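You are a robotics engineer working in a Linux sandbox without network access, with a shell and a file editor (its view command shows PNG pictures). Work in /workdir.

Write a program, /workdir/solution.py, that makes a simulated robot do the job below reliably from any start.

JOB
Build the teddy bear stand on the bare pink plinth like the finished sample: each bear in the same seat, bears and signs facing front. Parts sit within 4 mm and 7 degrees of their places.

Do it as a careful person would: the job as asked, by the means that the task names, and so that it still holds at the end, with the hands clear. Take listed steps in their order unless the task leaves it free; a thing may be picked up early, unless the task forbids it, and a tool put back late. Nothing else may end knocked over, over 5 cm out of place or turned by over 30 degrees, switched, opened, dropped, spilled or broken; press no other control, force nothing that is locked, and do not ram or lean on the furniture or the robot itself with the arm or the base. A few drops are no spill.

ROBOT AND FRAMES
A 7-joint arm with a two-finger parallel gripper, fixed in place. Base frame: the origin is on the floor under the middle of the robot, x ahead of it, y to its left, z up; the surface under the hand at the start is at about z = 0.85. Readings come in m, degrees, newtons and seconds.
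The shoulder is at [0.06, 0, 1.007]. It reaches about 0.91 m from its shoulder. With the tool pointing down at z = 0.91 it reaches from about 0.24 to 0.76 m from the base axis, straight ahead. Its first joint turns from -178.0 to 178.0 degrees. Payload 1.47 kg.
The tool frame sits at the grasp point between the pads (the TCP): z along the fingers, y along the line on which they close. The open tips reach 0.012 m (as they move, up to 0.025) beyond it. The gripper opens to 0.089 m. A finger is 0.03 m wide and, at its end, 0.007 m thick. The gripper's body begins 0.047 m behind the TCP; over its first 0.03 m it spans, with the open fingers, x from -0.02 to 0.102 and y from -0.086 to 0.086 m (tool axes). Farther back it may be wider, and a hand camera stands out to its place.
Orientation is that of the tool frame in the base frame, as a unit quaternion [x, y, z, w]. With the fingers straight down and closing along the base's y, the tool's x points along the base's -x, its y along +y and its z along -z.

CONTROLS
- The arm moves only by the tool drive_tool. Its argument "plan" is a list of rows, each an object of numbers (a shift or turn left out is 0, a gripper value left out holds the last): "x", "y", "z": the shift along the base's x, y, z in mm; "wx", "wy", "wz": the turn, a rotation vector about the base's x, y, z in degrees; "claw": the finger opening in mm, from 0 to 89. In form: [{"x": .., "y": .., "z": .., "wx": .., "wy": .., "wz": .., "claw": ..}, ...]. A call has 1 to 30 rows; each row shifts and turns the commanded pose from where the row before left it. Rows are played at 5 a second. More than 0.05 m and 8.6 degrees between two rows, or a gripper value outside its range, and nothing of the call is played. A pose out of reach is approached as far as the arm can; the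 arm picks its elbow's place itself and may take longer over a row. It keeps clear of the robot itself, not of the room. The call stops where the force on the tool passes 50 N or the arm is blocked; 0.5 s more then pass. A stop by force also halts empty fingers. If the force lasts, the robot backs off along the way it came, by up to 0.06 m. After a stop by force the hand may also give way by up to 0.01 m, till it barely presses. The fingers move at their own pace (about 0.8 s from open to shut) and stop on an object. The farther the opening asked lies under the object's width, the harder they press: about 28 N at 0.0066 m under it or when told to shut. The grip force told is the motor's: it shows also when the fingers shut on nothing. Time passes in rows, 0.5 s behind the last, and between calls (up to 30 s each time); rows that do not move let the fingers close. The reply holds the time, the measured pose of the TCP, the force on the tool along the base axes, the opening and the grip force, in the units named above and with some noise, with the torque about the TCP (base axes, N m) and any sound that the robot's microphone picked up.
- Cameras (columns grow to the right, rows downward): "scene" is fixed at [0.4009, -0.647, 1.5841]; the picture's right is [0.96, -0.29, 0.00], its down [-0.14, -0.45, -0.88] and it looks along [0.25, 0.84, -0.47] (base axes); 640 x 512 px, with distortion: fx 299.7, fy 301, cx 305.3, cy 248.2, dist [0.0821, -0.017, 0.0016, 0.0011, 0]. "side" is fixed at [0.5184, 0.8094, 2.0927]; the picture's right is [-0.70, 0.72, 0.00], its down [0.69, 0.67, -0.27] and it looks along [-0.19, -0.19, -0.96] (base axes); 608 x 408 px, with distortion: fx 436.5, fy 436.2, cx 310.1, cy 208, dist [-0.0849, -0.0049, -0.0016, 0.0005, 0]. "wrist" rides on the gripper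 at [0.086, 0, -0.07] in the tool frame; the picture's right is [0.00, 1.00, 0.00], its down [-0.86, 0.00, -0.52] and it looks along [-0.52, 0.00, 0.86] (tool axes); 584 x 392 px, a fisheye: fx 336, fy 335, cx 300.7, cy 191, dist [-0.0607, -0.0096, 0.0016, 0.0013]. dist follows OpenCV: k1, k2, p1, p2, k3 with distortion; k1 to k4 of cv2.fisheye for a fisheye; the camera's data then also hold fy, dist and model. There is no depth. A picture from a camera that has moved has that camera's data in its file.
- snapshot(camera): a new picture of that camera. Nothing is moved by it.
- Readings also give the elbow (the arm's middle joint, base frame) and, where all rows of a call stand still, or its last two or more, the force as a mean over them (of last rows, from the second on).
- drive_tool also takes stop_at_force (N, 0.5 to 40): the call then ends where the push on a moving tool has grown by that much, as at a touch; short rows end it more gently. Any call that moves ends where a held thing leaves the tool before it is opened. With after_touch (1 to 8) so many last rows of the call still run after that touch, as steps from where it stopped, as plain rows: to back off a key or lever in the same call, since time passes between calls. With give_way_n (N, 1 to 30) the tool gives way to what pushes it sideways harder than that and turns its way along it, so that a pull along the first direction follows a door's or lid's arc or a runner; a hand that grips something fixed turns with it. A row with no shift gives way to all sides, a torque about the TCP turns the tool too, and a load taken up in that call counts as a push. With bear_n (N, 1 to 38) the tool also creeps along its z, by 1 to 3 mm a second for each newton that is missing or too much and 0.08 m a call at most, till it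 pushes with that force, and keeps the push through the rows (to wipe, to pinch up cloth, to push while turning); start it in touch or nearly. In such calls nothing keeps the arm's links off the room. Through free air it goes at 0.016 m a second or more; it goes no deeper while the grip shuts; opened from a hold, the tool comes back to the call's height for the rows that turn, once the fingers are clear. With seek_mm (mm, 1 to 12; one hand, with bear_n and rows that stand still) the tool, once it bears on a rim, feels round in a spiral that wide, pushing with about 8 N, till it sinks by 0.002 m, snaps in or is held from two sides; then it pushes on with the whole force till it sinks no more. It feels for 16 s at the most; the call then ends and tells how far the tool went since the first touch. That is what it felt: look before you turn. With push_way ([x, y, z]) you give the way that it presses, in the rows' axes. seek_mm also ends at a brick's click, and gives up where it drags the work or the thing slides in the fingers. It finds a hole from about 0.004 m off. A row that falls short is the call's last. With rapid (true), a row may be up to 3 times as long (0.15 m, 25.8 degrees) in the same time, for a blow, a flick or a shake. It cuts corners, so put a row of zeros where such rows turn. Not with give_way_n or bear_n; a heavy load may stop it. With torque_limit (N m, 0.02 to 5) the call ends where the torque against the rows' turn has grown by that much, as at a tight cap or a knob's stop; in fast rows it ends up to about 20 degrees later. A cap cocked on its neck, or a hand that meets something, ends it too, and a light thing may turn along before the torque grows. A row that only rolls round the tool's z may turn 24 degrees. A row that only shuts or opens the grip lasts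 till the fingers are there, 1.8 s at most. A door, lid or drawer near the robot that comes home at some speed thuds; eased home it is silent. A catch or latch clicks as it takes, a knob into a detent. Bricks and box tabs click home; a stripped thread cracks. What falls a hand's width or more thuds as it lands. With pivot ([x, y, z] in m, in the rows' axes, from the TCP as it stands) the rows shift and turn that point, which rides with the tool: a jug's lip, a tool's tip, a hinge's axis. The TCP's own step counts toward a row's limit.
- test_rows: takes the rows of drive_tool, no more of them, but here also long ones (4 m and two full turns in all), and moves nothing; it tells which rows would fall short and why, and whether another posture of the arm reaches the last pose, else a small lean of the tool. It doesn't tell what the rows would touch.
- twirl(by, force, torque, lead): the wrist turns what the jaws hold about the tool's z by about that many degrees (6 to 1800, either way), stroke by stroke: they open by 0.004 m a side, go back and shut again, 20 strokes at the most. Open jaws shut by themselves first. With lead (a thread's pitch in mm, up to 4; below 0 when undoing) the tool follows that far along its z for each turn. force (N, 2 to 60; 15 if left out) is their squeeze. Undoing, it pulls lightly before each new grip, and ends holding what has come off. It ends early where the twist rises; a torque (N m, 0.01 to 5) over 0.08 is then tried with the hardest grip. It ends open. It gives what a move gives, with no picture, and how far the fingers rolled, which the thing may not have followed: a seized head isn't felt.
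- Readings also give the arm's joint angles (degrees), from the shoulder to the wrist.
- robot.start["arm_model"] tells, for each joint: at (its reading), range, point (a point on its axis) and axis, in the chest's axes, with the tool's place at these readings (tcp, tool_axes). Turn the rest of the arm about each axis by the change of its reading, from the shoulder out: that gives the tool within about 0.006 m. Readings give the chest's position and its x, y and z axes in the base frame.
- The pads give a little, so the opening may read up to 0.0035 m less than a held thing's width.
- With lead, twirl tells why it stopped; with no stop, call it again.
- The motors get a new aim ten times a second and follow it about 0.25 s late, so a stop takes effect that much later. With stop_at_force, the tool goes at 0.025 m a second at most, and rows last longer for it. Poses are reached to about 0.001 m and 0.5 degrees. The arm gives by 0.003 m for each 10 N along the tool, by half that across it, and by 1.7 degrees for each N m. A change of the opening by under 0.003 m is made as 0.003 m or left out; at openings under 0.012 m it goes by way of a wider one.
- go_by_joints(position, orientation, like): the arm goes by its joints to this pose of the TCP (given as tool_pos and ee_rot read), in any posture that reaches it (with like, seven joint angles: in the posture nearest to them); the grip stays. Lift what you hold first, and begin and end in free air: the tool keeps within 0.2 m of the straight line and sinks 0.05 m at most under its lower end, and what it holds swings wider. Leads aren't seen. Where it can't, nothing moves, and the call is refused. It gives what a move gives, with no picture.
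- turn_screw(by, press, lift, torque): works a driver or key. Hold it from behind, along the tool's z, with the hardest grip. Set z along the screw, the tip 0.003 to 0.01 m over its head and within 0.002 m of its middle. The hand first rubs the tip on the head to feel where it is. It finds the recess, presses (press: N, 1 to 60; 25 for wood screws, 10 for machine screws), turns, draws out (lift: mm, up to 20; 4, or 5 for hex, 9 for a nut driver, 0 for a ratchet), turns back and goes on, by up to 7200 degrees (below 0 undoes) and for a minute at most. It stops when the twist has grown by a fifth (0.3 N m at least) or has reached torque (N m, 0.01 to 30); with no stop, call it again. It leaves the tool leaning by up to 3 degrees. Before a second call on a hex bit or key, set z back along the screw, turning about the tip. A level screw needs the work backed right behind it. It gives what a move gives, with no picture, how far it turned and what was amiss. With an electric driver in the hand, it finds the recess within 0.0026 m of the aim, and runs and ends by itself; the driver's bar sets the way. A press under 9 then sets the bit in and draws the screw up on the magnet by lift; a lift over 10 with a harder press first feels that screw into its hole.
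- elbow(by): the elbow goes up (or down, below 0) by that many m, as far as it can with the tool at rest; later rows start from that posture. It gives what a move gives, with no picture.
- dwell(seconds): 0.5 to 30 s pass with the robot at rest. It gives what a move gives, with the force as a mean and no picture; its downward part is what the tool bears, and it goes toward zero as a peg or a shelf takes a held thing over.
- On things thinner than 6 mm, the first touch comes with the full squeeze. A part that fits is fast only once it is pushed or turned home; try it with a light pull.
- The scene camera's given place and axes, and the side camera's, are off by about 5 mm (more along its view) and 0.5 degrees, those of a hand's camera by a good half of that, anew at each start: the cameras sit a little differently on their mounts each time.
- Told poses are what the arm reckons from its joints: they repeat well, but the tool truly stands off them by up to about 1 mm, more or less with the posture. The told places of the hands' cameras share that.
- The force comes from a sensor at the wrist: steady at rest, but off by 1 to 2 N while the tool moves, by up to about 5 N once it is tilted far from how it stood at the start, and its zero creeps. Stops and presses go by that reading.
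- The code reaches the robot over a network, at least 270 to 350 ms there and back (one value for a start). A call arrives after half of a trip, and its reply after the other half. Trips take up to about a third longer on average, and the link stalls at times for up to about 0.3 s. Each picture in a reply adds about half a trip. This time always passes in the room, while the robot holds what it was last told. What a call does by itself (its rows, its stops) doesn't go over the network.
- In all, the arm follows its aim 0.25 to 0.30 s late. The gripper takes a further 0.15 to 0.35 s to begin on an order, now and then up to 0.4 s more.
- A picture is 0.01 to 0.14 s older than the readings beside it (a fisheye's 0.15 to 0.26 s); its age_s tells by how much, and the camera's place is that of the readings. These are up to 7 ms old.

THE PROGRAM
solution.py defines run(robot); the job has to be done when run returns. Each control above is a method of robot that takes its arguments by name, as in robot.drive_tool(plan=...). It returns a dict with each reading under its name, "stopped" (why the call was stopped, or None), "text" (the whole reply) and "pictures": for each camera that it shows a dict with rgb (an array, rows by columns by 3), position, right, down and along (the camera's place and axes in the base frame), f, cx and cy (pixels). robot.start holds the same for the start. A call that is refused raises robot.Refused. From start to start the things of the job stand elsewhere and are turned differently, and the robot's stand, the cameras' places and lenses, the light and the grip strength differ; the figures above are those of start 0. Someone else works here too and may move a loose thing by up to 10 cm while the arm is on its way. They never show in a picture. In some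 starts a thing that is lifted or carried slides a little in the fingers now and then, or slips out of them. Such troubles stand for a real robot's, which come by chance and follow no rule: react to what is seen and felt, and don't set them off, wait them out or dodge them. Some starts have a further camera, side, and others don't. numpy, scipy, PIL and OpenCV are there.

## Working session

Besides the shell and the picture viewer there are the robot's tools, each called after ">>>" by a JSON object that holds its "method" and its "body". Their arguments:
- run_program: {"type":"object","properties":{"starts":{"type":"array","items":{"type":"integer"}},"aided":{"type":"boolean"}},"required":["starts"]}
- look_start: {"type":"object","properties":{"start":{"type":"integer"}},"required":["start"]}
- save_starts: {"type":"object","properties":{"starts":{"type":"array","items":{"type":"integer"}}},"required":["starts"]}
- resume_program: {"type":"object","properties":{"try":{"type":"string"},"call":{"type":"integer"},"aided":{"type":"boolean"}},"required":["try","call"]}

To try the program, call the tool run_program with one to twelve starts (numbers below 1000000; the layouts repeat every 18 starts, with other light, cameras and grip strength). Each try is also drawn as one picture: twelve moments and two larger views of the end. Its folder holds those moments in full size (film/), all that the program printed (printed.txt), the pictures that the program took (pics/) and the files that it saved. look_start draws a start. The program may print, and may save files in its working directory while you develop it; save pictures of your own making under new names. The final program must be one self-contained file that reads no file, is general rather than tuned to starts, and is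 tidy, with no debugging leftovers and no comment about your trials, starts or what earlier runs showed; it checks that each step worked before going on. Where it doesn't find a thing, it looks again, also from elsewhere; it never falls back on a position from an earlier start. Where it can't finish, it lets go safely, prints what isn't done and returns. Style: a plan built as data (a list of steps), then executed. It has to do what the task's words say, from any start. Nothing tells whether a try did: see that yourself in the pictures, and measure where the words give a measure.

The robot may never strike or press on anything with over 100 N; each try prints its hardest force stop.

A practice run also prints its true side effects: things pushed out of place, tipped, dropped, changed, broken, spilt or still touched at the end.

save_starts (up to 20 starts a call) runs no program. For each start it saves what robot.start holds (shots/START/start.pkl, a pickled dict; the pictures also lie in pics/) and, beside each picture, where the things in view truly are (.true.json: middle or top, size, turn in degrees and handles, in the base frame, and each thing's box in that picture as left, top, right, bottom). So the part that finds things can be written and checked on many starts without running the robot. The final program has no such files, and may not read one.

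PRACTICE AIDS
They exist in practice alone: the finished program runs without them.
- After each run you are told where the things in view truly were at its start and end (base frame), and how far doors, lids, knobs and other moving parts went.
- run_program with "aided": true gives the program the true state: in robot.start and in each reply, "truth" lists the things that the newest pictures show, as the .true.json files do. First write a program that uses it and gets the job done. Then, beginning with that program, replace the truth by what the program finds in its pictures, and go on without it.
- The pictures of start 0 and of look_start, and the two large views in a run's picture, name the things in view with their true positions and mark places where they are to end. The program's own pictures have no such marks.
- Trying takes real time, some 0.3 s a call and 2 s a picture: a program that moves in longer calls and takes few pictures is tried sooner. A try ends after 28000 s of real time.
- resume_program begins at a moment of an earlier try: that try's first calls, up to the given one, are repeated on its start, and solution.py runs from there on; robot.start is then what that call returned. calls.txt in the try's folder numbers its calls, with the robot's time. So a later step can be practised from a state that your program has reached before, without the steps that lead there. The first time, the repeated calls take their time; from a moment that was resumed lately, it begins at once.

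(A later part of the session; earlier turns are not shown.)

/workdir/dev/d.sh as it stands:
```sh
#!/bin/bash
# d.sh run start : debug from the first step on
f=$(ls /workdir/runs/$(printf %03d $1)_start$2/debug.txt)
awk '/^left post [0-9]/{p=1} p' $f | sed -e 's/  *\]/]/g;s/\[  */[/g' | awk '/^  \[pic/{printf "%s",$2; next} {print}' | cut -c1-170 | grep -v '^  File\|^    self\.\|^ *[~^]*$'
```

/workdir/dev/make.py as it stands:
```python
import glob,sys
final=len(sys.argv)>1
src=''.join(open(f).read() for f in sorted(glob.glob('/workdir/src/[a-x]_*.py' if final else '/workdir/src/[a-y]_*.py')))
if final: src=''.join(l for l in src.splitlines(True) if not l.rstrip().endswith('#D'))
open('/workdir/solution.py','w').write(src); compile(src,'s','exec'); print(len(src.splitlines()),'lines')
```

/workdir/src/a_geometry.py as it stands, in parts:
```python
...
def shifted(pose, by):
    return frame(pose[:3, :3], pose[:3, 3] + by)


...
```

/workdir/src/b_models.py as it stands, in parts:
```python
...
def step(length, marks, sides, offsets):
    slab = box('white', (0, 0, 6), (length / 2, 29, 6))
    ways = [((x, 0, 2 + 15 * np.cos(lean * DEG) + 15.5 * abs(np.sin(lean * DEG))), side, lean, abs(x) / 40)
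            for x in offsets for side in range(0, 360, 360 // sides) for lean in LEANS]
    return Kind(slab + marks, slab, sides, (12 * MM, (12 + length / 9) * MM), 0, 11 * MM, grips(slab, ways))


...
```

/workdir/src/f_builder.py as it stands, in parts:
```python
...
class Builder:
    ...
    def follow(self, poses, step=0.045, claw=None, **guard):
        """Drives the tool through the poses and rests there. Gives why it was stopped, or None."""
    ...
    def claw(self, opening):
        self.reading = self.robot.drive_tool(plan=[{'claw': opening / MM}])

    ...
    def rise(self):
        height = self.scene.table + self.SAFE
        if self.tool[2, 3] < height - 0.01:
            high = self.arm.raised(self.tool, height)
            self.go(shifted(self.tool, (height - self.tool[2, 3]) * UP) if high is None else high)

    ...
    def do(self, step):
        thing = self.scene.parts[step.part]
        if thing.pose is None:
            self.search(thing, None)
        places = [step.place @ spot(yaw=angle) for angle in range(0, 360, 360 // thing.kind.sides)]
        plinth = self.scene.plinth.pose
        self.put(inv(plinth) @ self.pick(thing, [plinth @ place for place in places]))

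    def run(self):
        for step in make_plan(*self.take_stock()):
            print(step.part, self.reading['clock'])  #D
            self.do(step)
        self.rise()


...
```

```bash
cd /workdir && cat runs/019_start0/out.txt
```

```text
wait 198.7 0.0432 27.8 None [-0.0021 -0.0003 -0.0322] -79.0 0
wait 208.0 0.0432 27.9 None [-0.0021 -0.0003 -0.0322] -79.0 0
up 210.6 0.0313 0.1 stopped in row 6: the held thing left the tool; the commanded pose is now the measured one [-0.0887  0.0412 -0.1522] -29.0 0
side 212.9 0.0 21.9 None [-0.0411 -0.0472 -0.152 ] -29.0 0
```

```bash
cd /workdir && cat > solution.py <<'EOF'
import numpy as np
def run(robot):
    out=open('out.txt','w')
    def d(tag,r):
        t=[t for t in robot.snapshot(camera='wrist').get('truth') or [] if t['name']=='pocket bear']
        t=min(t,key=lambda t:np.linalg.norm(np.array(t['centre'])-r['tool_pos']))
        print(tag,r['clock'],r['tool_pos'],r['opening'],r['grasp_force'],str(r['stopped'])[:40],(np.array(t['centre'])-r['tool_pos']).round(4),t['yaw'],t['tilt'],file=out,flush=True)
        return r['stopped']
    for i in range(9):
        if d('up',robot.drive_tool(plan=[{'z':2.5}]*8+[{'x':0}])): break
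    for i in range(5):
        if d('side',robot.drive_tool(plan=[{'x':-3,'y':4}]*8+[{'x':0}])): break
EOF
```

```text
(no output)
```

>>> {"method": "resume_program", "body": {"try": "018_start0", "call": 118, "aided": true}}

```text
start 0: the program ran to its end; ended at 241 s after 28 calls; force stops 0; side effects: bs yellow is still touched; picture: runs/020_start0/film.png
truly, at the start (base frame, m): bear stand plinth middle [0.286, 0.435, 0.863], turned -49.0 degrees; short post middle [0.338, 0.719, 0.887], turned 58.0 degrees; short post middle [0.355, 0.565, 0.887], turned 158.0 degrees; tall post middle [0.092, 0.643, 0.92], turned -45.0 degrees; long step middle [0.028, 0.578, 0.856], turned -49.0 degrees; square step middle [0.674, 0.068, 0.856], turned 59.0 degrees; heart sign middle [0.169, 0.651, 0.936], turned -45.0 degrees; sale sign middle [0.101, 0.719, 0.943], turned -45.0 degrees; pocket bear middle [0.538, 0.075, 0.887], turned -31.0 degrees; pocket bear middle [0.572, 0.277, 0.887], turned -25.0 degrees; pocket bear middle [0.367, 0.237, 0.887], turned -29.0 degrees; pocket bear middle [0.627, 0.182, 0.887], turned -53.0 degrees; pocket bear middle [0.454, 0.196, 0.887], turned -79.0 degrees; pocket bear middle [0.507, 0.349, 0.887], turned -26.0 degrees; little teddy bear middle [0.539, 0.495, 0.907]; little teddy bear middle [0.671, 0.378, 0.907]
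truly, at the end (base frame, m): bear stand plinth middle [0.286, 0.435, 0.863], turned -49.0 degrees; short post middle [0.233, 0.502, 0.895], turned 41.0 degrees; short post middle [0.345, 0.373, 0.895], turned 131.0 degrees; tall post middle [0.093, 0.643, 0.92], turned -45.0 degrees; long step middle [0.289, 0.438, 0.927], turned -49.0 degrees; square step middle [0.674, 0.068, 0.856], turned 59.0 degrees; heart sign middle [0.169, 0.651, 0.936], turned -45.0 degrees; sale sign middle [0.101, 0.719, 0.943], turned -45.0 degrees; pocket bear middle [0.538, 0.075, 0.887], turned -31.0 degrees; pocket bear middle [0.572, 0.277, 0.887], turned -25.0 degrees; pocket bear middle [0.367, 0.237, 0.887], turned -29.0 degrees; pocket bear middle [0.627, 0.182, 0.887], turned -53.0 degrees; pocket bear middle [0.333, 0.355, 1.081], turned -79.0 degrees; pocket bear middle [0.507, 0.349, 0.887], turned -26.0 degrees; little teddy bear middle [0.539, 0.495, 0.907]; little teddy bear middle [0.671, 0.378, 0.907]
```

```bash
cd /workdir && cat runs/020_start0/out.txt
```

```text
up 199.6 [0.456, 0.1962, 0.9533] 0.0432 27.8 None [-0.003  -0.0002 -0.0323] -79.0 0
up 202.7 [0.4562, 0.1959, 0.9736] 0.0432 27.6 None [-0.0022  0.0001 -0.0326] -79.0 0
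up 205.9 [0.456, 0.196, 0.9932] 0.0432 27.5 None [-0.003  -0.001  -0.0322] -79.0 0
up 209.0 [0.4562, 0.1958, 1.0136] 0.0432 27.6 None [-0.0022 -0.0008 -0.0326] -79.0 0
up 212.2 [0.4561, 0.1962, 1.0329] 0.0432 27.8 None [-0.0021 -0.0002 -0.0319] -79.0 0
up 215.4 [0.4562, 0.1962, 1.0536] 0.0432 27.8 None [-0.0022 -0.0002 -0.0326] -79.0 0
up 218.6 [0.4562, 0.1961, 1.0734] 0.0432 27.6 None [-0.0022 -0.0001 -0.0324] -79.0 0
up 221.8 [0.4561, 0.196, 1.093] 0.0432 27.4 None [-0.0021  0.     -0.032 ] -79.0 0
up 224.9 [0.4557, 0.1962, 1.1131] 0.0432 27.8 None [-0.0027 -0.0002 -0.0321] -79.0 0
side 228.1 [0.4322, 0.228, 1.1134] 0.0432 28.1 None [-0.0022  0.     -0.0324] -79.0 0
side 231.2 [0.4081, 0.2604, 1.1138] 0.0432 28.5 None [-0.0021 -0.0004 -0.0318] -79.0 0
side 234.4 [0.3843, 0.2917, 1.1129] 0.0432 27.6 None [-0.0023 -0.0007 -0.0319] -79.0 0
side 237.6 [0.3606, 0.3242, 1.1128] 0.0432 27.1 None [-0.0026 -0.0012 -0.0318] -79.0 0
side 240.8 [0.3356, 0.3561, 1.1133] 0.0432 28.0 None [-0.0026 -0.0011 -0.0323] -79.0 0
```

```bash
cd /workdir && cat > solution.py <<'EOF'
import numpy as np
def run(robot):
    out=open('out.txt','w')
    def d(tag,r):
        t=[t for t in robot.snapshot(camera='wrist').get('truth') or [] if t['name']=='pocket bear']
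        t=min(t,key=lambda t:np.linalg.norm(np.array(t['centre'])-r['tool_pos']))
        print(tag,r['clock'],r['tool_pos'],r['opening'],r['grasp_force'],str(r['stopped'])[:40],(np.array(t['centre'])-r['tool_pos']).round(4),t['yaw'],t['tilt'],file=out,flush=True)
        return r['stopped']
    for n in (24,16,12,10,8,6,5,4,3):
        if d(f'up {120/n*5}',robot.drive_tool(plan=[{'z':120/n}]*n+[{'x':0}])): break
        if d('down',robot.drive_tool(plan=[{'z':-120/n}]*n+[{'x':0}])): break
EOF
```

```text
(no output)
```

>>> {"method": "resume_program", "body": {"try": "018_start0", "call": 118, "aided": true}}

```text
start 0: the program ran to its end; ended at 260 s after 36 calls; force stops 0; side effects: bs yellow is still touched; picture: runs/021_start0/film.png
truly, at the start (base frame, m): bear stand plinth middle [0.286, 0.435, 0.863], turned -49.0 degrees; short post middle [0.338, 0.719, 0.887], turned 58.0 degrees; short post middle [0.355, 0.565, 0.887], turned 158.0 degrees; tall post middle [0.092, 0.643, 0.92], turned -45.0 degrees; long step middle [0.028, 0.578, 0.856], turned -49.0 degrees; square step middle [0.674, 0.068, 0.856], turned 59.0 degrees; heart sign middle [0.169, 0.651, 0.936], turned -45.0 degrees; sale sign middle [0.101, 0.719, 0.943], turned -45.0 degrees; pocket bear middle [0.538, 0.075, 0.887], turned -31.0 degrees; pocket bear middle [0.572, 0.277, 0.887], turned -25.0 degrees; pocket bear middle [0.367, 0.237, 0.887], turned -29.0 degrees; pocket bear middle [0.627, 0.182, 0.887], turned -53.0 degrees; pocket bear middle [0.454, 0.196, 0.887], turned -79.0 degrees; pocket bear middle [0.507, 0.349, 0.887], turned -26.0 degrees; little teddy bear middle [0.539, 0.495, 0.907]; little teddy bear middle [0.671, 0.378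, 0.907]
truly, at the end (base frame, m): bear stand plinth middle [0.286, 0.435, 0.863], turned -49.0 degrees; short post middle [0.233, 0.502, 0.895], turned 41.0 degrees; short post middle [0.345, 0.373, 0.895], turned 131.0 degrees; tall post middle [0.093, 0.643, 0.92], turned -45.0 degrees; long step middle [0.289, 0.438, 0.927], turned -49.0 degrees; square step middle [0.674, 0.068, 0.856], turned 59.0 degrees; heart sign middle [0.169, 0.651, 0.936], turned -45.0 degrees; sale sign middle [0.101, 0.719, 0.943], turned -45.0 degrees; pocket bear middle [0.538, 0.075, 0.887], turned -31.0 degrees; pocket bear middle [0.572, 0.277, 0.887], turned -25.0 degrees; pocket bear middle [0.367, 0.237, 0.887], turned -29.0 degrees; pocket bear middle [0.627, 0.182, 0.887], turned -53.0 degrees; pocket bear middle [0.454, 0.196, 0.901], turned -74.0 degrees; pocket bear middle [0.507, 0.349, 0.887], turned -26.0 degrees; little teddy bear middle [0.671, 0.378, 0.907]; little teddy bear middle [0.539, 0.495, 0.907]
```

```bash
cd /workdir && cat runs/021_start0/out.txt
```

```text
up 25.0 202.8 [0.4562, 0.196, 1.0534] 0.0432 27.8 None [-0.0022 -0.001  -0.0324] -79.0 0
down 209.2 [0.4563, 0.1957, 0.9331] 0.0432 27.6 None [-0.0023 -0.0007 -0.0321] -79.0 0
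up 37.5 213.9 [0.4561, 0.196, 1.0534] 0.0432 27.5 None [-0.0021 -0.001  -0.0324] -79.0 0
down 218.6 [0.4565, 0.1962, 0.933] 0.0432 27.6 None [-0.0025 -0.0002 -0.032 ] -79.0 0
up 50.0 222.6 [0.4566, 0.1959, 1.0527] 0.0432 27.8 None [-0.0026  0.0001 -0.0317] -79.0 0
down 226.7 [0.4563, 0.1961, 0.9336] 0.0432 27.8 None [-0.0023 -0.0001 -0.0326] -79.0 0
up 60.0 230.2 [0.456, 0.1961, 1.0533] 0.0432 27.6 None [-0.002  -0.0001 -0.0323] -79.0 0
down 233.8 [0.4564, 0.1958, 0.933] 0.0432 27.4 None [-0.0024 -0.0008 -0.032 ] -79.0 0
up 75.0 237.0 [0.4558, 0.1959, 1.0531] 0.0432 27.8 None [-0.0018  0.0001 -0.0321] -79.0 0
down 240.2 [0.4562, 0.1958, 0.9327] 0.0432 28.1 None [-0.0022  0.0002 -0.0317] -79.0 0
up 100.0 242.9 [0.4559, 0.1961, 1.0531] 0.0432 28.5 None [-0.0029 -0.0011 -0.0321] -79.0 0
down 245.7 [0.456, 0.1958, 0.9328] 0.0432 27.6 None [-0.002  -0.0008 -0.0318] -79.0 0
up 120.0 248.3 [0.456, 0.196, 1.0527] 0.0432 27.1 None [-0.003   0.     -0.0317] -79.0 0
down 250.8 [0.456, 0.1959, 0.9328] 0.0432 28.0 None [-0.002  -0.0009 -0.0318] -79.0 0
up 150.0 253.2 [0.4557, 0.1963, 1.0533] 0.0432 27.9 None [-0.0017 -0.0003 -0.0323] -79.0 0
down 255.5 [0.4561, 0.1957, 0.9331] 0.0428 26.8 None [-0.0021 -0.0007 -0.0311] -74.0 2
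up 200.0 257.6 [0.4561, 0.196, 1.0536] 0.0428 27.3 None [-0.0021  0.     -0.0316] -74.0 2
down 259.8 [0.4559, 0.1965, 0.9327] 0.0428 27.3 None [-0.0019 -0.0005 -0.0317] -74.0 2
```

```bash
cd /workdir && python - <<'EOF'
p='src/f_builder.py'; s=open(p).read()
s=s.replace('''            self.do(step)
        self.rise()
''','''            for _ in range(2):
                try:
                    self.do(step)
                    break
                except Trouble as trouble:
                    print('TROUBLE', trouble)
                    self.held = None
                    self.claw(min(0.088, self.reading['opening'] + 0.016))
                    self.follow([shifted(self.tool, 0.08 * UP)])
                    self.scene.parts[step.part].pose = None
        self.rise()
''')
open(p,'w').write(s)
EOF
python dev/make.py
```

```text
1322 lines
```

>>> {"method": "run_program", "body": {"starts": [1,2,3], "aided": true}}

```text
start 1: the program ran to its end; ended at 681 s after 426 calls; force stops 0; side effects: none; picture: runs/022_start1/film.png
truly, at the start (base frame, m): bear stand plinth middle [0.303, 0.415, 0.863], turned -46.0 degrees; short post middle [0.343, 0.652, 0.887], turned -3.0 degrees; short post middle [0.37, 0.562, 0.887], turned -151.0 degrees; tall post middle [0.106, 0.654, 0.92], turned -45.0 degrees; long step middle [0.018, 0.593, 0.856], turned -26.0 degrees; square step middle [0.667, 0.256, 0.856], turned -6.0 degrees; heart sign middle [0.183, 0.662, 0.936], turned -45.0 degrees; sale sign middle [0.115, 0.73, 0.943], turned -45.0 degrees; pocket bear middle [0.62, 0.112, 0.887], turned -51.0 degrees; pocket bear middle [0.559, 0.366, 0.887], turned -136.0 degrees; pocket bear middle [0.425, 0.246, 0.887], turned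 93.0 degrees; pocket bear middle [0.564, 0.201, 0.887], turned -117.0 degrees; pocket bear middle [0.495, 0.128, 0.887], turned -156.0 degrees; pocket bear middle [0.479, 0.315, 0.887], turned -49.0 degrees; little teddy bear middle [0.539, 0.495, 0.907]; post holder middle [0.126, 0.674, 0.862], turned -45.0 degrees
truly, at the end (base frame, m): bear stand plinth middle [0.303, 0.415, 0.863], turned -46.0 degrees; short post middle [0.364, 0.357, 0.895], turned -46.0 degrees; short post middle [0.246, 0.479, 0.895], turned -136.0 degrees; tall post middle [0.106, 0.654, 0.92], turned -45.0 degrees; long step middle [0.305, 0.419, 0.927], turned -46.0 degrees; square step middle [0.349, 0.461, 0.882], turned -47.0 degrees; heart sign middle [0.183, 0.662, 0.936], turned -45.0 degrees; sale sign middle [0.115, 0.73, 0.943], turned -45.0 degrees; pocket bear middle [0.456, 0.568, 0.872], turned -73.0 degrees; pocket bear middle [0.277, 0.446, 0.97], turned -46.0 degrees; pocket bear middle [0.332, 0.39, 0.97], turned -46.0 degrees; pocket bear middle [0.203, 0.43, 0.913], turned -46.0 degrees; pocket bear middle [0.259, 0.373, 0.913], turned -46.0 degrees; pocket bear middle [0.315, 0.315, 0.913], turned -45.0 degrees; little teddy bear middle [0.539, 0.495, 0.907]; little teddy bear middle [0.671, 0.378, 0.907]
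cpu 26 pics 121 None

start 2: the program ran to its end; ended at 964 s after 593 calls; force stops 0; side effects: bs holder tipped; picture: runs/022_start2/film.png
truly, at the start (base frame, m): bear stand plinth middle [0.482, 0.166, 0.863], turned -92.0 degrees; short post middle [0.654, 0.171, 0.887], turned 0.0 degrees; short post middle [0.474, 0.559, 0.887], turned -108.0 degrees; tall post middle [0.475, 0.425, 0.92], turned -93.0 degrees; long step middle [0.398, 0.441, 0.856], turned -92.0 degrees; square step middle [0.428, -0.365, 0.856], turned -55.0 degrees; heart sign middle [0.532, 0.374, 0.936], turned -93.0 degrees; sale sign middle [0.537, 0.47, 0.943], turned -93.0 degrees; pocket bear middle [0.373, -0.271, 0.887], turned -85.0 degrees; pocket bear middle [0.566, -0.161, 0.887], turned -83.0 degrees; pocket bear middle [0.398, -0.028, 0.887], turned -63.0 degrees; pocket bear middle [0.527, -0.247, 0.887], turned -78.0 degrees; pocket bear middle [0.484, -0.15, 0.887], turned -88.0 degrees; pocket bear middle [0.552, -0.067, 0.887], turned 80.0 degrees; little teddy bear middle [0.681, 0.019, 0.907]
truly, at the end (base frame, m): bear stand plinth middle [0.476, 0.122, 0.863], turned -100.0 degrees; short post middle [0.494, 0.205, 0.895], turned -8.0 degrees; short post middle [0.483, 0.063, 0.886], turned -41.0 degrees; tall post middle [0.517, 0.185, 0.886], turned 125.0 degrees; long step middle [0.398, 0.441, 0.856], turned -92.0 degrees; square step middle [0.545, 0.166, 0.894], turned 92.0 degrees; heart sign middle [0.586, 0.152, 0.884], turned -152.0 degrees; sale sign middle [0.63, 0.182, 0.858], turned 4.0 degrees; pocket bear middle [0.678, 0.136, 0.874], turned -49.0 degrees; pocket bear middle [0.437, 0.211, 0.915], turned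 -94.0 degrees; pocket bear middle [0.459, 0.115, 0.908], turned -54.0 degrees; pocket bear middle [0.424, 0.249, 0.913], turned -93.0 degrees; pocket bear middle [0.422, 0.167, 0.913], turned -90.0 degrees; pocket bear middle [0.419, 0.088, 0.913], turned -90.0 degrees; post holder middle [0.603, 0.297, 0.883], turned 76.0 degrees; little teddy bear middle [0.681, 0.018, 0.907]
cpu 39 pics 175 None

start 3: the program ran to its end; ended at 993 s after 626 calls; force stops 0; side effects: none; picture: runs/022_start3/film.png
truly, at the start (base frame, m): bear stand plinth middle [0.385, 0.401, 0.863], turned -45.0 degrees; short post middle [0.343, 0.689, 0.887], turned 169.0 degrees; short post middle [0.098, 0.524, 0.887], turned -35.0 degrees; tall post middle [0.215, 0.608, 0.92], turned -52.0 degrees; long step middle [0.154, 0.55, 0.856], turned -44.0 degrees; square step middle [0.744, 0.013, 0.856], turned -134.0 degrees; heart sign middle [0.292, 0.607, 0.936], turned -52.0 degrees; sale sign middle [0.232, 0.682, 0.943], turned -52.0 degrees; pocket bear middle [0.633, 0.074, 0.887], turned -28.0 degrees; pocket bear middle [0.651, 0.216, 0.887], turned -41.0 degrees; pocket bear middle [0.488, 0.199, 0.887], turned -26.0 degrees; pocket bear middle [0.768, 0.14, 0.887], turned -80.0 degrees; pocket bear middle [0.554, 0.128, 0.887], turned -55.0 degrees; pocket bear middle [0.608, 0.321, 0.887], turned -42.0 degrees; little teddy bear middle [0.645, 0.46, 0.907]; post holder middle [0.237, 0.625, 0.862], turned -52.0 degrees
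truly, at the end (base frame, m): bear stand plinth middle [0.385, 0.401, 0.863], turned -45.0 degrees; short post middle [0.343, 0.689, 0.887], turned 169.0 degrees; short post middle [0.328, 0.464, 0.895], turned -45.0 degrees; tall post middle [0.215, 0.608, 0.92], turned -51.0 degrees; long step middle [0.387, 0.404, 0.908], turned -45.0 degrees; square step middle [0.432, 0.449, 0.882], turned -45.0 degrees; heart sign middle [0.292, 0.607, 0.936], turned -52.0 degrees; sale sign middle [0.232, 0.682, 0.943], turned -52.0 degrees; pocket bear middle [0.55, 0.568, 0.872], turned -22.0 degrees; pocket bear middle [0.373, 0.416, 0.957], turned -47.0 degrees; pocket bear middle [0.567, 0.317, 0.872], turned -107.0 degrees; pocket bear middle [0.286, 0.415, 0.913], turned -44.0 degrees; pocket bear middle [0.343, 0.359, 0.913], turned -46.0 degrees; pocket bear middle [0.399, 0.302, 0.913], turned -45.0 degrees
cpu 44 pics 181 None
```

```bash
cd /workdir; dev/d.sh 22 1 | grep -v 'route\|plinth\|stopped in row' | cut -c1-130
```

```text
left post 62.7
    grip 0.04 [0.012 0.012] lean 8 w 0.02 roll [-34, -25]
15    check left post 0.5 0.79 moved 1.7 mm 1.8 deg TRUE off [-1.7 -0.3  0.] yaw 0.1 tilt 0
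16    check left post 0.71 0.93 moved 0.7 mm 0.3 deg TRUE off [-1.   0.1 -0.1] yaw -0.2 tilt 0
    grip 0.0201 0.02 27.7 [-0.3, -0.1, 0.3]
17    held 0.85 [0.8 -0.   0.1] [0.1  1.9 -0.] TRUE off [-0.9 -0.8  0.4] yaw -0.0 tilt 0
18    held 0.79 [0.9 -0.1  0.2] [-0.  2. -0.] TRUE off [-1.4 -1.1 -0.2] yaw 0.0 tilt 2
    seated -1.0 [0.4, 0.8, 1.1] [0. 0. 0.]
19    check left post 0.62 0.8 moved 0.2 mm 0.0 deg TRUE off [-0.2  0.3  1.4] yaw 0.1 tilt 0
right post 102.2
    grip 0.05 [0.012 0.012] lean 8 w 0.02 roll [20, -5]
20    check right post 0.5 0.72 moved 1.0 mm 0.1 deg TRUE off [-0.6 -0.5  0.1] yaw -0.1 tilt 0
21    check right post 0.66 0.91 moved 0.3 mm 0.2 deg TRUE off [-0.4 -0.2  0.] yaw 0.2 tilt 0
    grip 0.0201 0.02 28.4 [-0.2, 0.1, 0.0]
22    held 0.89 [1.1 -0.1  0.1] [0.   2.1 -0.] TRUE off [-1.  -0.5 -0.3] yaw 0.3 tilt 0
23    held 0.84 [1.2 -0.2  0.1] [-0.2  2.   0.] TRUE off [-1.4 -1.1  0.2] yaw -0.2 tilt 2
    seated -1.3 [-1.0, -0.7, 3.7] [0. 0. 0.]
24    check right post 0.58 0.79 moved 0.1 mm 0.5 deg TRUE off [-0.4 -0.6  1.2] yaw -0.4 tilt 0
long step 134.5
    grip 0.17 [0.012 0.012] lean 8 w 0.058 roll [60, 74]
25    check long step 0.61 0.9 moved 1.2 mm 0.1 deg TRUE off [0.7 -0.2  0.4] yaw -0.4 tilt 0
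26    check long step 0.46 0.84 moved 0.4 mm 0.0 deg TRUE off [0.6 -0.3  0.8] yaw -0.3 tilt 0
    grip 0.0581 0.058 27.7 [-0.2, -0.4, 0.1]
27    held 0.87 [-0.1 -0.1  0.5] [-0.  -0.1  0.1] TRUE off [0.3 -0.7  0.3] yaw 0.1 tilt 0
28    held 0.87 [-0.1 -0.1  0.5] [-0.  -0.1  0.1] TRUE off [0.7 -0.4  0.5] yaw 0.1 tilt 0
    seated -0.7 [-0.4, -0.8, 3.4] [0. 0. 0.]
29    check long step 0.53 0.92 moved 0.8 mm 0.0 deg TRUE off [0.2 -0.3  1.5] yaw 0.1 tilt 0
yellow bear 168.4
    grip 0.22 [0.012 0.012] lean 8 w 0.0423 roll [-82, -18]
30    check yellow bear 0.72 0.88 moved 1.5 mm 0.2 deg TRUE off [0.1  0.7 -0.3] yaw -0.1 tilt 0
31    check yellow bear 0.77 0.86 moved 0.6 mm 0.0 deg TRUE off [-0.4  0.5  0.1] yaw -0.1 tilt 0
    grip 0.0432 0.0423 27.8 [-0.4, 0.4, 2.3]
32    held 0.57 [-0.8 -0.2  0.1] [-0.2  0.4 -0.1] TRUE off [-0.4  0.2  0.3] yaw -0.1 tilt 0
33    held 0.52 [-0.8 -0.2  0.1] [-0.1  0.5 -0.3] TRUE off [0.7 0.2 0.3] yaw -0.2 tilt 0
    seated -0.6 [-0.7, -0.1, 0.5] [0. 0. 0.]
34    check yellow bear 0.69 0.82 moved 0.2 mm 0.5 deg TRUE off [0.6 0.7 1.] yaw -0.5 tilt 0
red bear 204.5
    grip 0.08 [0.012 0.012] lean 8 w 0.0423 roll [-48, -27]
35    check red bear 0.58 0.71 moved 0.8 mm 0.1 deg TRUE off [0.5  0.4 -0.3] yaw 0.0 tilt 0
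36    check red bear 0.72 0.74 moved 0.5 mm 0.4 deg TRUE off [0.1 0.4 0.1] yaw 0.4 tilt 0
    grip 0.0432 0.0423 27.8 [0.0, -0.2, 0.0]
37    held 0.62 [0.3 -0.2  0.] [0.6  0.5 -0.2] TRUE off [-0.2  0.8 -0.2] yaw 0.1 tilt 1
38    held 0.5 [0.3 -0.4  0.] [-0.2  1.  -0.6] TRUE off [0.2 0.3 0.1] yaw -0.3 tilt 1
39    held 0.5 [0.3 -0.2  0.] [0.5  1.1 -0.2] TRUE off [-0.3  0.3  0.2] yaw 1.0 tilt 1
    seated -1.0 [0.0, 0.1, 0.4] [0. 0. 0.]
40    check red bear 0.65 0.75 moved 0.5 mm 0.0 deg TRUE off [0.2 0.9 0.9] yaw 0.1 tilt 0
purple bear 239.5
    grip 0.02 [0.012 0.012] lean 8 w 0.0423 roll [4, -7]
41    check purple bear 0.8 0.87 moved 0.4 mm 0.0 deg TRUE off [0.2  0.3 -0.2] yaw 0.2 tilt 0
42    check purple bear 0.71 0.92 moved 0.5 mm 0.1 deg TRUE off [-0.1  0.1  0.2] yaw 0.1 tilt 0
    grip 0.0432 0.0423 27.7 [-0.5, -0.2, 0.1]
43    held 0.69 [0.8 -0.   0.1] [-0.2  1.1 -0.2] TRUE off [0.2 -0.2 -0.4] yaw -0.0 tilt 1
44    held 0.58 [0.9 0.  0.1] [-0.2  1.5 -0.1] TRUE off [-0.1  0.1 -0.5] yaw -0.0 tilt 1
45    held 0.54 [0.8 0.2 0.1] [0.1 1.3 0.1] TRUE off [-0.2  0.4 -0.5] yaw 0.2 tilt 2
    seated -0.5 [-0.2, 0.0, 0.4] [0. 0. 0.]
46    check purple bear 0.67 0.91 moved 0.2 mm 0.4 deg TRUE off [-0.1  0.9  0.8] yaw -0.4 tilt 0
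pink bear 273.6
    grip 1.04 [0.011 0.012] lean 0 w 0.0372 roll [9, 70]
47    check pink bear 0.53 0.79 moved 0.7 mm 1.8 deg TRUE off [-0.4 -0.4 -0.5] yaw -0.6 tilt 0
48    check pink bear 0.38 0.73 moved 0.5 mm 0.1 deg TRUE off [-0.6 -0.6 -0.1] yaw -0.5 tilt 0
    grip 0.0363 0.0372 28.1 [-0.3, 0.2, 0.0]
49    held 0.74 [0.6 -0.7  0.2] [-0.   1.3 -0.4] TRUE off [1.9 0.1 0.3] yaw -0.4 tilt 1
50    held 0.8 [0.8 -0.7  0.2] [0.1  1.7 -0.3] TRUE off [1.7  0.4 -0.2] yaw -0.6 tilt 2
    seated -0.2 [-0.4, -0.3, 0.7] [0. 0. 0.]
51    check pink bear 0.64 0.76 moved 1.4 mm 0.0 deg TRUE off [0.9 0.5 0.5] yaw -0.4 tilt 0
white bear 305.8
    grip 0.62 [0.012 0.012] lean 8 w 0.0423 roll [150, -11]
52    check white bear 0.8 0.85 moved 1.3 mm 1.2 deg TRUE off [0.5  0.7 -0.5] yaw -0.2 tilt 0
53    check white bear 0.71 0.87 moved 0.5 mm 0.7 deg TRUE off [0.9  0.7 -0.2] yaw 0.5 tilt 0
    grip 0.0432 0.0423 28.0 [-0.2, 0.0, 0.1]
54    held 0.85 [-0.4 -0.2  0.1] [0.6 0.9 0.] TRUE off [0.3 -0.1 -0.3] yaw 1.2 tilt 1
55    held 0.86 [-0.2 -0.1  0.1] [0.3  1.  -0.1] TRUE off [-0.6  0.  -0.3] yaw 1.1 tilt 1
    seated -1.4 [-0.5, -0.3, 0.9] [0. 0. 0.]
56    check white bear 0.42 0.82 moved 1.4 mm 0.0 deg TRUE off [0.5 1.2 1.] yaw -0.1 tilt 0
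tall post 339.6
575859606162636465    refused [-0.244  0.535  1.167] [120.   5.   0.  90.   0.  55.  -0.] [102.7, -45.1, 1.6, 142.3, 2.0, 35.9, -1
TROUBLE the arm fell short
666768697071727374    refused [-0.244  0.535  1.167] [120.   5.   0.  90.   0.  55.  -0.] [102.8, -45.0, 1.4, 142.2, 2.7, 36.0, -2
TROUBLE the arm fell short
square step 430.1
    grip 0.31 [0.012 0.012] lean 24 w 0.058 roll [62, -14]
75    check square step 0.83 1.0 moved 0.3 mm 0.3 deg TRUE off [0.2 -0.9  0.3] yaw -0.1 tilt 0
76    check square step 0.76 0.87 moved 0.4 mm 0.1 deg TRUE off [-0.2 -1.1  0.5] yaw -0.2 tilt 0
    grip 0.0581 0.058 27.5 [-0.4, -0.5, 0.1]
77    held 0.69 [2.7  0.1 -0.3] [-0.   3.   0.1] TRUE off [-1.8 -1.8 -0.5] yaw -0.5 tilt 1
78    held 0.71 [2.7  0.1 -0.4] [-0.1  3.2  0.1] TRUE off [-1.7 -1.8 -0.3] yaw -0.5 tilt 1
    seated -3.0 [-0.4, 0.3, -0.2] [0. 0. 0.]
79    check square step 0.21 0.5 moved 9.6 mm 0.0 deg TRUE off [6.4   4.9 104.4] yaw 0.6 tilt 0
sale sign 463.8
808182838485868788    refused [-0.247  0.533  1.167] [120.   5.   0.  90.   0.  55.  -0.] [103.0, -45.2, 1.4, 142.4, 2.6, 35.7, -2
TROUBLE the arm fell short
899091929394959697    refused [-0.247  0.533  1.167] [120.   5.   0.  90.   0.  55.  -0.] [103.3, -45.1, 1.2, 142.3, 2.1, 35.9, -1
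TROUBLE the arm fell short
heart sign 555.6
9899100101102103104105106    refused [-0.247  0.533  1.167] [120.   5.   0.  90.   0.  55.  -0.] [103.4, -45.1, 1.2, 142.3, 2.2, 3
TROUBLE the arm fell short
107108109110111112113114115    refused [-0.247  0.533  1.167] [120.   5.   0.  90.   0.  55.  -0.] [103.0, -45.2, 1.4, 142.5, 2.5,
TROUBLE the arm fell short
brown bear 647.0
    grip 0.08 [0.012 0.012] lean 8 w 0.0423 roll [27, -14]
116    check brown bear 0.7 0.84 moved 0.4 mm 0.1 deg TRUE off [0.6 -0.4 -0.1] yaw -0.5 tilt 0
117    check brown bear 0.7 0.86 moved 0.6 mm 0.0 deg TRUE off [0.1 -0.6  0.4] yaw -0.5 tilt 0
    grip 0.0432 0.0423 27.6 [-0.5, -0.1, 2.6]
118    held 0.68 [-0.9  0.  -0.1] [0.1 -0.1  0.2] TRUE off [0.3 0.5 1.] yaw 0.1 tilt 0
119    held 0.79 [-0.6 -0.1  0.] [0.3 0.3 0.2] TRUE off [0.3 0.9 1.] yaw 0.1 tilt 0
    seated -3.0 [-0.6, -0.2, -0.1] [0. 0. 0.]
  [call 417 ['heard: thud']]
120    check brown bear -0.1 0 moved 7.7 mm 0.0 deg TRUE off [24.2 64.5 65.1] yaw -10.7 tilt 0
```

```bash
cd /workdir && for s in 1 2 3; do echo == $s; awk '/^left post [0-9]/{exit} 1' runs/022_start$s/debug.txt | grep -v '\[pic' | awk '$NF>0.3 || /^[a-z]/' | cut -c1-140; done; for s in 2 3; do echo == $s; dev/d.sh 22 $s | grep 'TROUBLE\|^[a-z]\|heard\|seated\|left the' | cut -c1-110 | uniq; done
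```

```text
== 1
    plinth [0.297 0.446 0.876] 0.76 0.85
plinth [0.30256145 0.41497169 0.85057299] 0.90038425 [0.10386944 2.07437846 1.55620623]
sample ['yellow bear', 'red bear', 'purple bear', 'pink bear', 'white bear', 'brown bear'] ['sale sign', 'heart sign'] 0.7746548337854477 0.
    holder [0.146 0.65  0.874] 0.53 0.68
    left post [0.37  0.562 0.887] 0.63 0.91
    right post [0.574 0.198 0.887] 0.48 0.35
    right post [0.342 0.65  0.887] 0.55 0.8
    long step [0.079 0.556 0.862] 0.65 0.86
    square step [0.668 0.253 0.862] 0.59 0.67
    sale sign [ 1.05  -0.058  0.996] 0.38 0.33
    red bear [0.57  0.198 0.89 ] 0.44 0.63
    yellow bear [0.498 0.122 0.89 ] 0.5 0.56
    purple bear [0.482 0.318 0.89 ] 0.57 0.68
    pink bear [0.562 0.358 0.89 ] 0.55 0.55
    white bear [0.418 0.238 0.89 ] 0.39 0.47
    white bear [ 0.098 -0.182  0.89 ] 0.35 0.41
    brown bear [0.626 0.114 0.89 ] 0.6 0.7
== 2
    plinth [0.513 0.135 0.876] 0.67 0.81
plinth [0.4815431  0.16649739 0.85008127] 0.88840705 [0.50107235 1.69324214 2.33579989]
sample ['yellow bear', 'red bear', 'purple bear', 'pink bear', 'white bear', 'brown bear'] ['sale sign', 'heart sign'] 0.8346747564399775 0.
    holder [0.497 0.389 0.874] 0.43 0.61
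    left post [0.654 0.17  0.887] 0.42 0.76
    right post [ 0.534 -0.246  0.887] 0.52 0.34
    right post [0.474 0.558 0.887] 0.45 0.71
    long step [0.397 0.362 0.862] 0.22 0.33
    long step [0.397 0.512 0.862] 0.31 0.39
    long step [0.804 1.051 0.862] 0.12 0.34
    square step [ 0.429 -0.365  0.862] 0.47 0.77
    red bear [ 0.534 -0.242  0.89 ] 0.4 0.63
    yellow bear [ 0.486 -0.146  0.89 ] 0.55 0.57
    purple bear [ 0.546 -0.066  0.89 ] 0.57 0.69
    pink bear [ 0.57  -0.162  0.89 ] 0.56 0.6
    white bear [ 0.662 -0.434  0.89 ] 0.44 0.33
    white bear [ 0.394 -0.026  0.89 ] 0.33 0.51
    white bear [0.814 1.002 0.89 ] 0.13 0.37
    brown bear [ 0.382 -0.27   0.89 ] 0.55 0.68
== 3
    plinth [0.392 0.446 0.876] 0.55 0.76
plinth [0.38436273 0.40133138 0.85021726] 0.86856025 [3.22069648 1.22116227 2.32793591]
sample ['yellow bear', 'red bear', 'purple bear', 'pink bear', 'white bear', 'brown bear'] ['sale sign', 'heart sign'] 0.7929265227437962 0.
    holder [0.254 0.596 0.874] 0.44 0.38
    left post [0.098 0.522 0.887] 0.54 0.67
    right post [0.338 0.69  0.887] 0.42 0.59
    long step [0.106 0.592 0.862] 0.61 0.73
    square step [0.968 0.115 0.862] 0.31 0.31
    square step [0.742 0.014 0.862] 0.46 0.73
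    heart sign [-0.03   0.946  0.996] 0.26 0.41
    red bear [0.774 0.142 0.89 ] 0.43 0.5
    yellow bear [0.558 0.13  0.89 ] 0.61 0.5
    purple bear [0.61  0.326 0.89 ] 0.53 0.59
    pink bear [0.654 0.218 0.89 ] 0.54 0.47
    pink bear [0.642 0.494 0.89 ] 0.23 0.33
    white bear [0.946 0.118 0.89 ] 0.33 0.39
    white bear [0.486 0.202 0.89 ] 0.4 0.49
    white bear [0.83 0.33 0.89] 0.18 0.31
    brown bear [0.638 0.078 0.89 ] 0.62 0.64
== 2
left post 62.7
    seated -0.4 [0.5, 0.0, 1.3] [0. 0. 0.]
right post 106.4
    seated 7.9 [-0.2, -1.4, 1.8] [0. 0. 0.]
    seated 7.6 [-0.4, -0.7, 1.3] [-0. -0.  0.]
    seated 7.8 [-0.4, -0.7, 1.8] [-0.  0.  0.]
    seated 7.7 [0.3, -0.8, 1.6] [0.9 0.  0.]
    seated 7.8 [0.0, -0.8, 1.8] [0.27811529 -0.85595086  0.]
    seated 7.7 [-0.1, -0.3, 1.8] [-0.72811529 -0.52900673  0.]
    seated 7.7 [-0.6, -0.8, 1.7] [-0.72811529  0.52900673  0.]
    seated 7.8 [-0.1, -1.0, 2.0] [0.27811529 0.85595086 0.]
    seated 7.7 [-0.3, -0.8, 1.8] [1.8 0.  0.]
    seated 7.9 [-0.2, -1.0, 2.1] [1.27279221 -1.27279221  0.]
    seated 7.7 [-0.1, -0.8, 1.6] [1.10218212e-16 -1.80000000e+00  0.00000000e+00]
    seated 7.6 [0.1, -0.6, 2.1] [-1.27279221 -1.27279221  0.]
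    seated 7.6 [-0.4, -0.8, 2.4] [-1.80000000e+00 -2.20436424e-16  0.00000000e+00]
    seated 7.6 [0.3, -0.9, 1.9] [-1.27279221  1.27279221  0.]
    seated 7.8 [0.2, -0.7, 2.0] [-3.30654636e-16  1.80000000e+00  0.00000000e+00]
    seated 7.6 [-0.1, -1.0, 2.1] [1.27279221 1.27279221 0.]
TROUBLE the right post did not go home
TROUBLE the right post was not found
long step 265.6
TROUBLE the long step is not where it was
yellow bear 341.6
    seated 0.5 [-0.9, 0.3, 0.9] [0. 0. 0.]
red bear 376.1
    seated -0.4 [-0.9, -0.7, 1.3] [0. 0. 0.]
purple bear 413.7
TROUBLE the purple bear is not where it was
    seated -0.0 [-0.4, -0.1, 0.8] [0. 0. 0.]
pink bear 510.5
    seated -0.8 [-0.2, -0.4, 0.7] [0. 0. 0.]
white bear 543.8
    seated -3.0 [-0.2, -0.2, 0.5] [0. 0. 0.]
tall post 575.6
TROUBLE the tall post was not found
square step 680.5
    seated -3.0 [-0.1, 0.2, -0.3] [0. 0. 0.]
sale sign 715.4
TROUBLE the sale sign was not found
heart sign 822.0
TROUBLE the heart sign was not found
brown bear 927.6
    seated -3.0 [0.2, -0.8, -0.5] [0. 0. 0.]
== 3
left post 62.9
    seated -1.1 [-0.2, 0.6, 0.2] [0. 0. 0.]
right post 105.6
TROUBLE stopped in row 4: the force on the tool changed by as much as was asked; the commanded pose now lies o
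TROUBLE the arm fell short
long step 179.5
    seated -1.5 [0.6, 0.4, 1.8] [0. 0. 0.]
yellow bear 217.2
    seated -0.5 [0.0, 0.5, 0.4] [0. 0. 0.]
red bear 253.8
    seated -0.2 [-0.4, 0.3, 0.0] [0. 0. 0.]
purple bear 291.8
    seated 0.1 [0.0, 0.8, 0.3] [0. 0. 0.]
pink bear 323.5
TROUBLE the arm fell short
TROUBLE the pink bear was not found
white bear 412.7
TROUBLE the arm fell short
tall post 523.3
TROUBLE the tall post was not found
square step 625.9
TROUBLE the arm fell short
  [call 399 ['heard: thud']]
TROUBLE the square step was not found
sale sign 710.3
123124125126127128129130131132133TROUBLE the sale sign was not found
134135136137138139140141142143144TROUBLE the sale sign was not found
heart sign 809.3
TROUBLE the heart sign was not found
brown bear 912.2
TROUBLE the arm fell short
  [call 590 ['heard: thud']]
TROUBLE the brown bear was not found
```

```bash
cd /workdir && dev/d.sh 22 2 | sed -n '/^right post/,/^yellow bear/p' | cut -c1-130 | grep -v 'stopped in row' | awk 'NR<22 || NR>66' | head -60;  dev/d.sh 22 2 | grep -A4 '^purple bear'; echo ==3; dev/d.sh 22 3 | grep -A9 '^right post\|^pink bear\|^white bear\|^square step\|^brown bear' | cut -c1-190
```

```text
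right post 106.4
    grip 1.1 [0.012 0.01] lean 48 w 0.02 roll [14, 79]
    route 0.025 1.13 0.01
    route 0.0 1.13 0.01
19    check right post 0.42 0.63 moved 0.7 mm 5.1 deg TRUE off [-0.9 -0.9 -0.1] yaw 0.6 tilt 0
20    check right post 0.44 0.94 moved 0.5 mm 0.4 deg TRUE off [-0.8 -1.3 -0.1] yaw 0.2 tilt 0
    grip 0.02 0.02 28.0 [0.0, -0.8, 1.0]
    route 0.025 0.964 0.01
21    held 0.5 [1.6  0.  -0.] [0.   0.1 -0.] TRUE off [-0.3 -4.6 -9.3] yaw 0.0 tilt 24
    plinth 0.08 [-0.4 -0.3 -0.1] 0.02
22    held 0.51 [1.6  0.  -0.] [0.  0.1 0.] TRUE off [-0.9 -4.4 -9.8] yaw 0.0 tilt 24
    plinth 0.07 [0.1  0.  -0.] 0.03
    seated 7.9 [-0.2, -1.4, 1.8] [0. 0. 0.]
23    held 0.51 [1.6  0.  -0.] [0.  0.1 0.] TRUE off [-0.9 -4.  -9.4] yaw -0.0 tilt 24
    plinth 0.08 [0.4 -0.  -0.] 0.07
    seated 7.6 [-0.4, -0.7, 1.3] [-0. -0.  0.]
24    held 0.5 [1.7 -0.  -0.] [0.  0.1 0.] TRUE off [-0.3 -4.1 -9.9] yaw -0.0 tilt 24
    plinth 0.08 [0.7 -0.1 -0.] 0.03
    seated 7.8 [-0.4, -0.7, 1.8] [-0.  0.  0.]
25    held 0.46 [1.8  0.  -0.] [0.  0.1 0.] TRUE off [-0.7 -3.8 -9.5] yaw 0.0 tilt 24
    plinth 0.07 [0.5 0.  0.] 0.04
long step 265.6
    grip 0.94 [0.0068 0.012] lean 16 w 0.058 roll [32, 67]
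    route 0.0 1.13 0.01
49    check long step 0.23 0.5 moved 0.8 mm 0.3 deg TRUE off [1.4 74.5 -0.1] yaw 0.6 tilt 0
TROUBLE the long step is not where it was
    route 0.0 1.13 0.01
5051525354555657585960    long step [0.662 -0.442  0.862] 0.05 0
    long step [0.698 -0.168  0.862] -0.01 0
    long step [0.433 -0.362  0.862] 0.02 0
    long step [0.397 0.512 0.862] 0.35 0.42
    long step [0.397 0.371 0.862] 0.31 0.41
    long step [0.645 1.051 0.862] 0.12 0.21
    long step [0.706 -0.831  0.862] 0.12 0.2
    long step [0.477 0.751 0.862] -0.0 0
    long step [0.388 -0.018  0.862] 0.04 0
    long step [0.415 0.123 0.862] 0.04 0
    long step [0.521 0.901 0.862] -0.02 0
    long step [0.388 -0.557  0.862] -0.05 0
    grip 0.94 [0.0068 0.012] lean 16 w 0.058 roll [32, 67]
    route 0.0 1.13 0.01
61    check long step 0.23 0.5 moved 0.7 mm 0.0 deg TRUE off [1.6 74.7  0.1] yaw 0.6 tilt 0
TROUBLE the long step is not where it was
yellow bear 341.6
purple bear 413.7
    grip 1.3 [0.012 0.012] lean 8 w 0.0372 roll [-93, 75]
    route 0.0 1.13 0.01
    route 0.0 1.13 0.01
72    check purple bear -0.14 0.03 moved 1.8 mm 0.4 deg TRUE off [60.6 14.6 -0.7] yaw -6.2 tilt 0
==3
right post 105.6
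    grip 0.28 [0.0098 0.0117] lean 24 w 0.02 roll [13, 4]
    route 0.025 1.13 0.01
    route 0.0 1.13 0.01
20    check right post 0.61 0.58 moved 1.4 mm 0.2 deg TRUE off [-0.8 -0.5  0.2] yaw 1.6 tilt 0
  [call 71 stopped: stopped in row 4: the force on the tool chang]
TROUBLE stopped in row 4: the force on the tool changed by as much as was asked; the commanded pose now lies on the row's line, as far along as the tool got
    route 0.0 1.13 0.01
2122232425262728293031    right post [0.338 0.69  0.887] 0.55 0.51
    right post [-0.082  1.07   0.887] 0.04 0
--
pink bear 323.5
    grip 0.08 [0.012 0.012] lean 8 w 0.0423 roll [30, -10]
    route 0.0 1.13 0.01
    route 0.0 1.13 0.01
55    check pink bear 0.64 0.94 moved 1.4 mm 1.4 deg TRUE off [-0.3  0.2 -0.4] yaw 0.3 tilt 0
56    check pink bear 0.53 0.9 moved 0.3 mm 0.0 deg TRUE off [-0.2  0.1 -0.1] yaw 0.3 tilt 0
    grip 0.0432 0.0423 27.8 [-0.3, 0.4, -0.1]
    route 0.1 1.039 0.01
57    held 0.88 [1.1 0.1 0.1] [0.2  0.8 -0.1] TRUE off [0.1 -0.4 -0.6] yaw 0.5 tilt 0
    plinth 0.92 [1.  0.3 0.1] 0.27
--
white bear 412.7
    grip 0.08 [0.012 0.012] lean 8 w 0.0423 roll [36, -1]
    route 0.0 1.13 0.01
72    check white bear 0.54 0.67 moved 1.2 mm 2.6 deg TRUE off [-0.3  0.7 -0.6] yaw 0.1 tilt 0
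73    check white bear 0.31 0.81 moved 0.6 mm 0.0 deg TRUE off [-0.   0.3 -0.3] yaw 0.0 tilt 0
    grip 0.0432 0.0423 27.1 [-0.1, 0.8, -0.3]
    route 0.1 1.039 0.01
TROUBLE the arm fell short
    route 0.0 1.13 0.01
7475767778798081828384    white bear [0.946 0.118 0.89] 0.39 0.29
--
square step 625.9
    grip 0.1 [0.012 0.012] lean 8 w 0.058 roll [-45, -5]
    route 0.0 1.131 0.01
109    check square step 0.68 0.95 moved 1.0 mm 0.1 deg TRUE off [-0.6  0.3  0.1] yaw 0.1 tilt 0
110    check square step 0.64 0.93 moved 0.5 mm 0.0 deg TRUE off [-1.1  0.4  0.2] yaw 0.2 tilt 0
    grip 0.058 0.058 28.1 [0.1, 0.3, -0.5]
    route 0.1 1.028 0.01
111    held 0.84 [0.1 0.1 0.1] [-0.2 -0.5  0.2] TRUE off [-1.3 -0.6 -0.7] yaw 0.6 tilt 0
    plinth 1.0 [-0.2 -0.2  0.] 6.48
TROUBLE the arm fell short
--
brown bear 912.2
    grip 0.14 [0.012 0.012] lean 8 w 0.0423 roll [55, -5]
    route 0.0 1.13 0.01
167    check brown bear 0.67 0.83 moved 0.2 mm 0.2 deg TRUE off [-0.4  0.6 -0.3] yaw 0.3 tilt 0
168    check brown bear 0.72 0.86 moved 0.3 mm 0.3 deg TRUE off [-0.3  0.5 -0.] yaw 0.1 tilt 0
    grip 0.0432 0.0423 27.5 [0.2, 0.4, -0.5]
    route 0.0 1.071 0.01
169    held 0.77 [0.1 0.3 0.] [-0.2  0.6  0.2] TRUE off [0.1  0.  -0.5] yaw 0.2 tilt 0
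    plinth 0.95 [-2.7 -2.8  0.1] 14.25
TROUBLE the arm fell short
```

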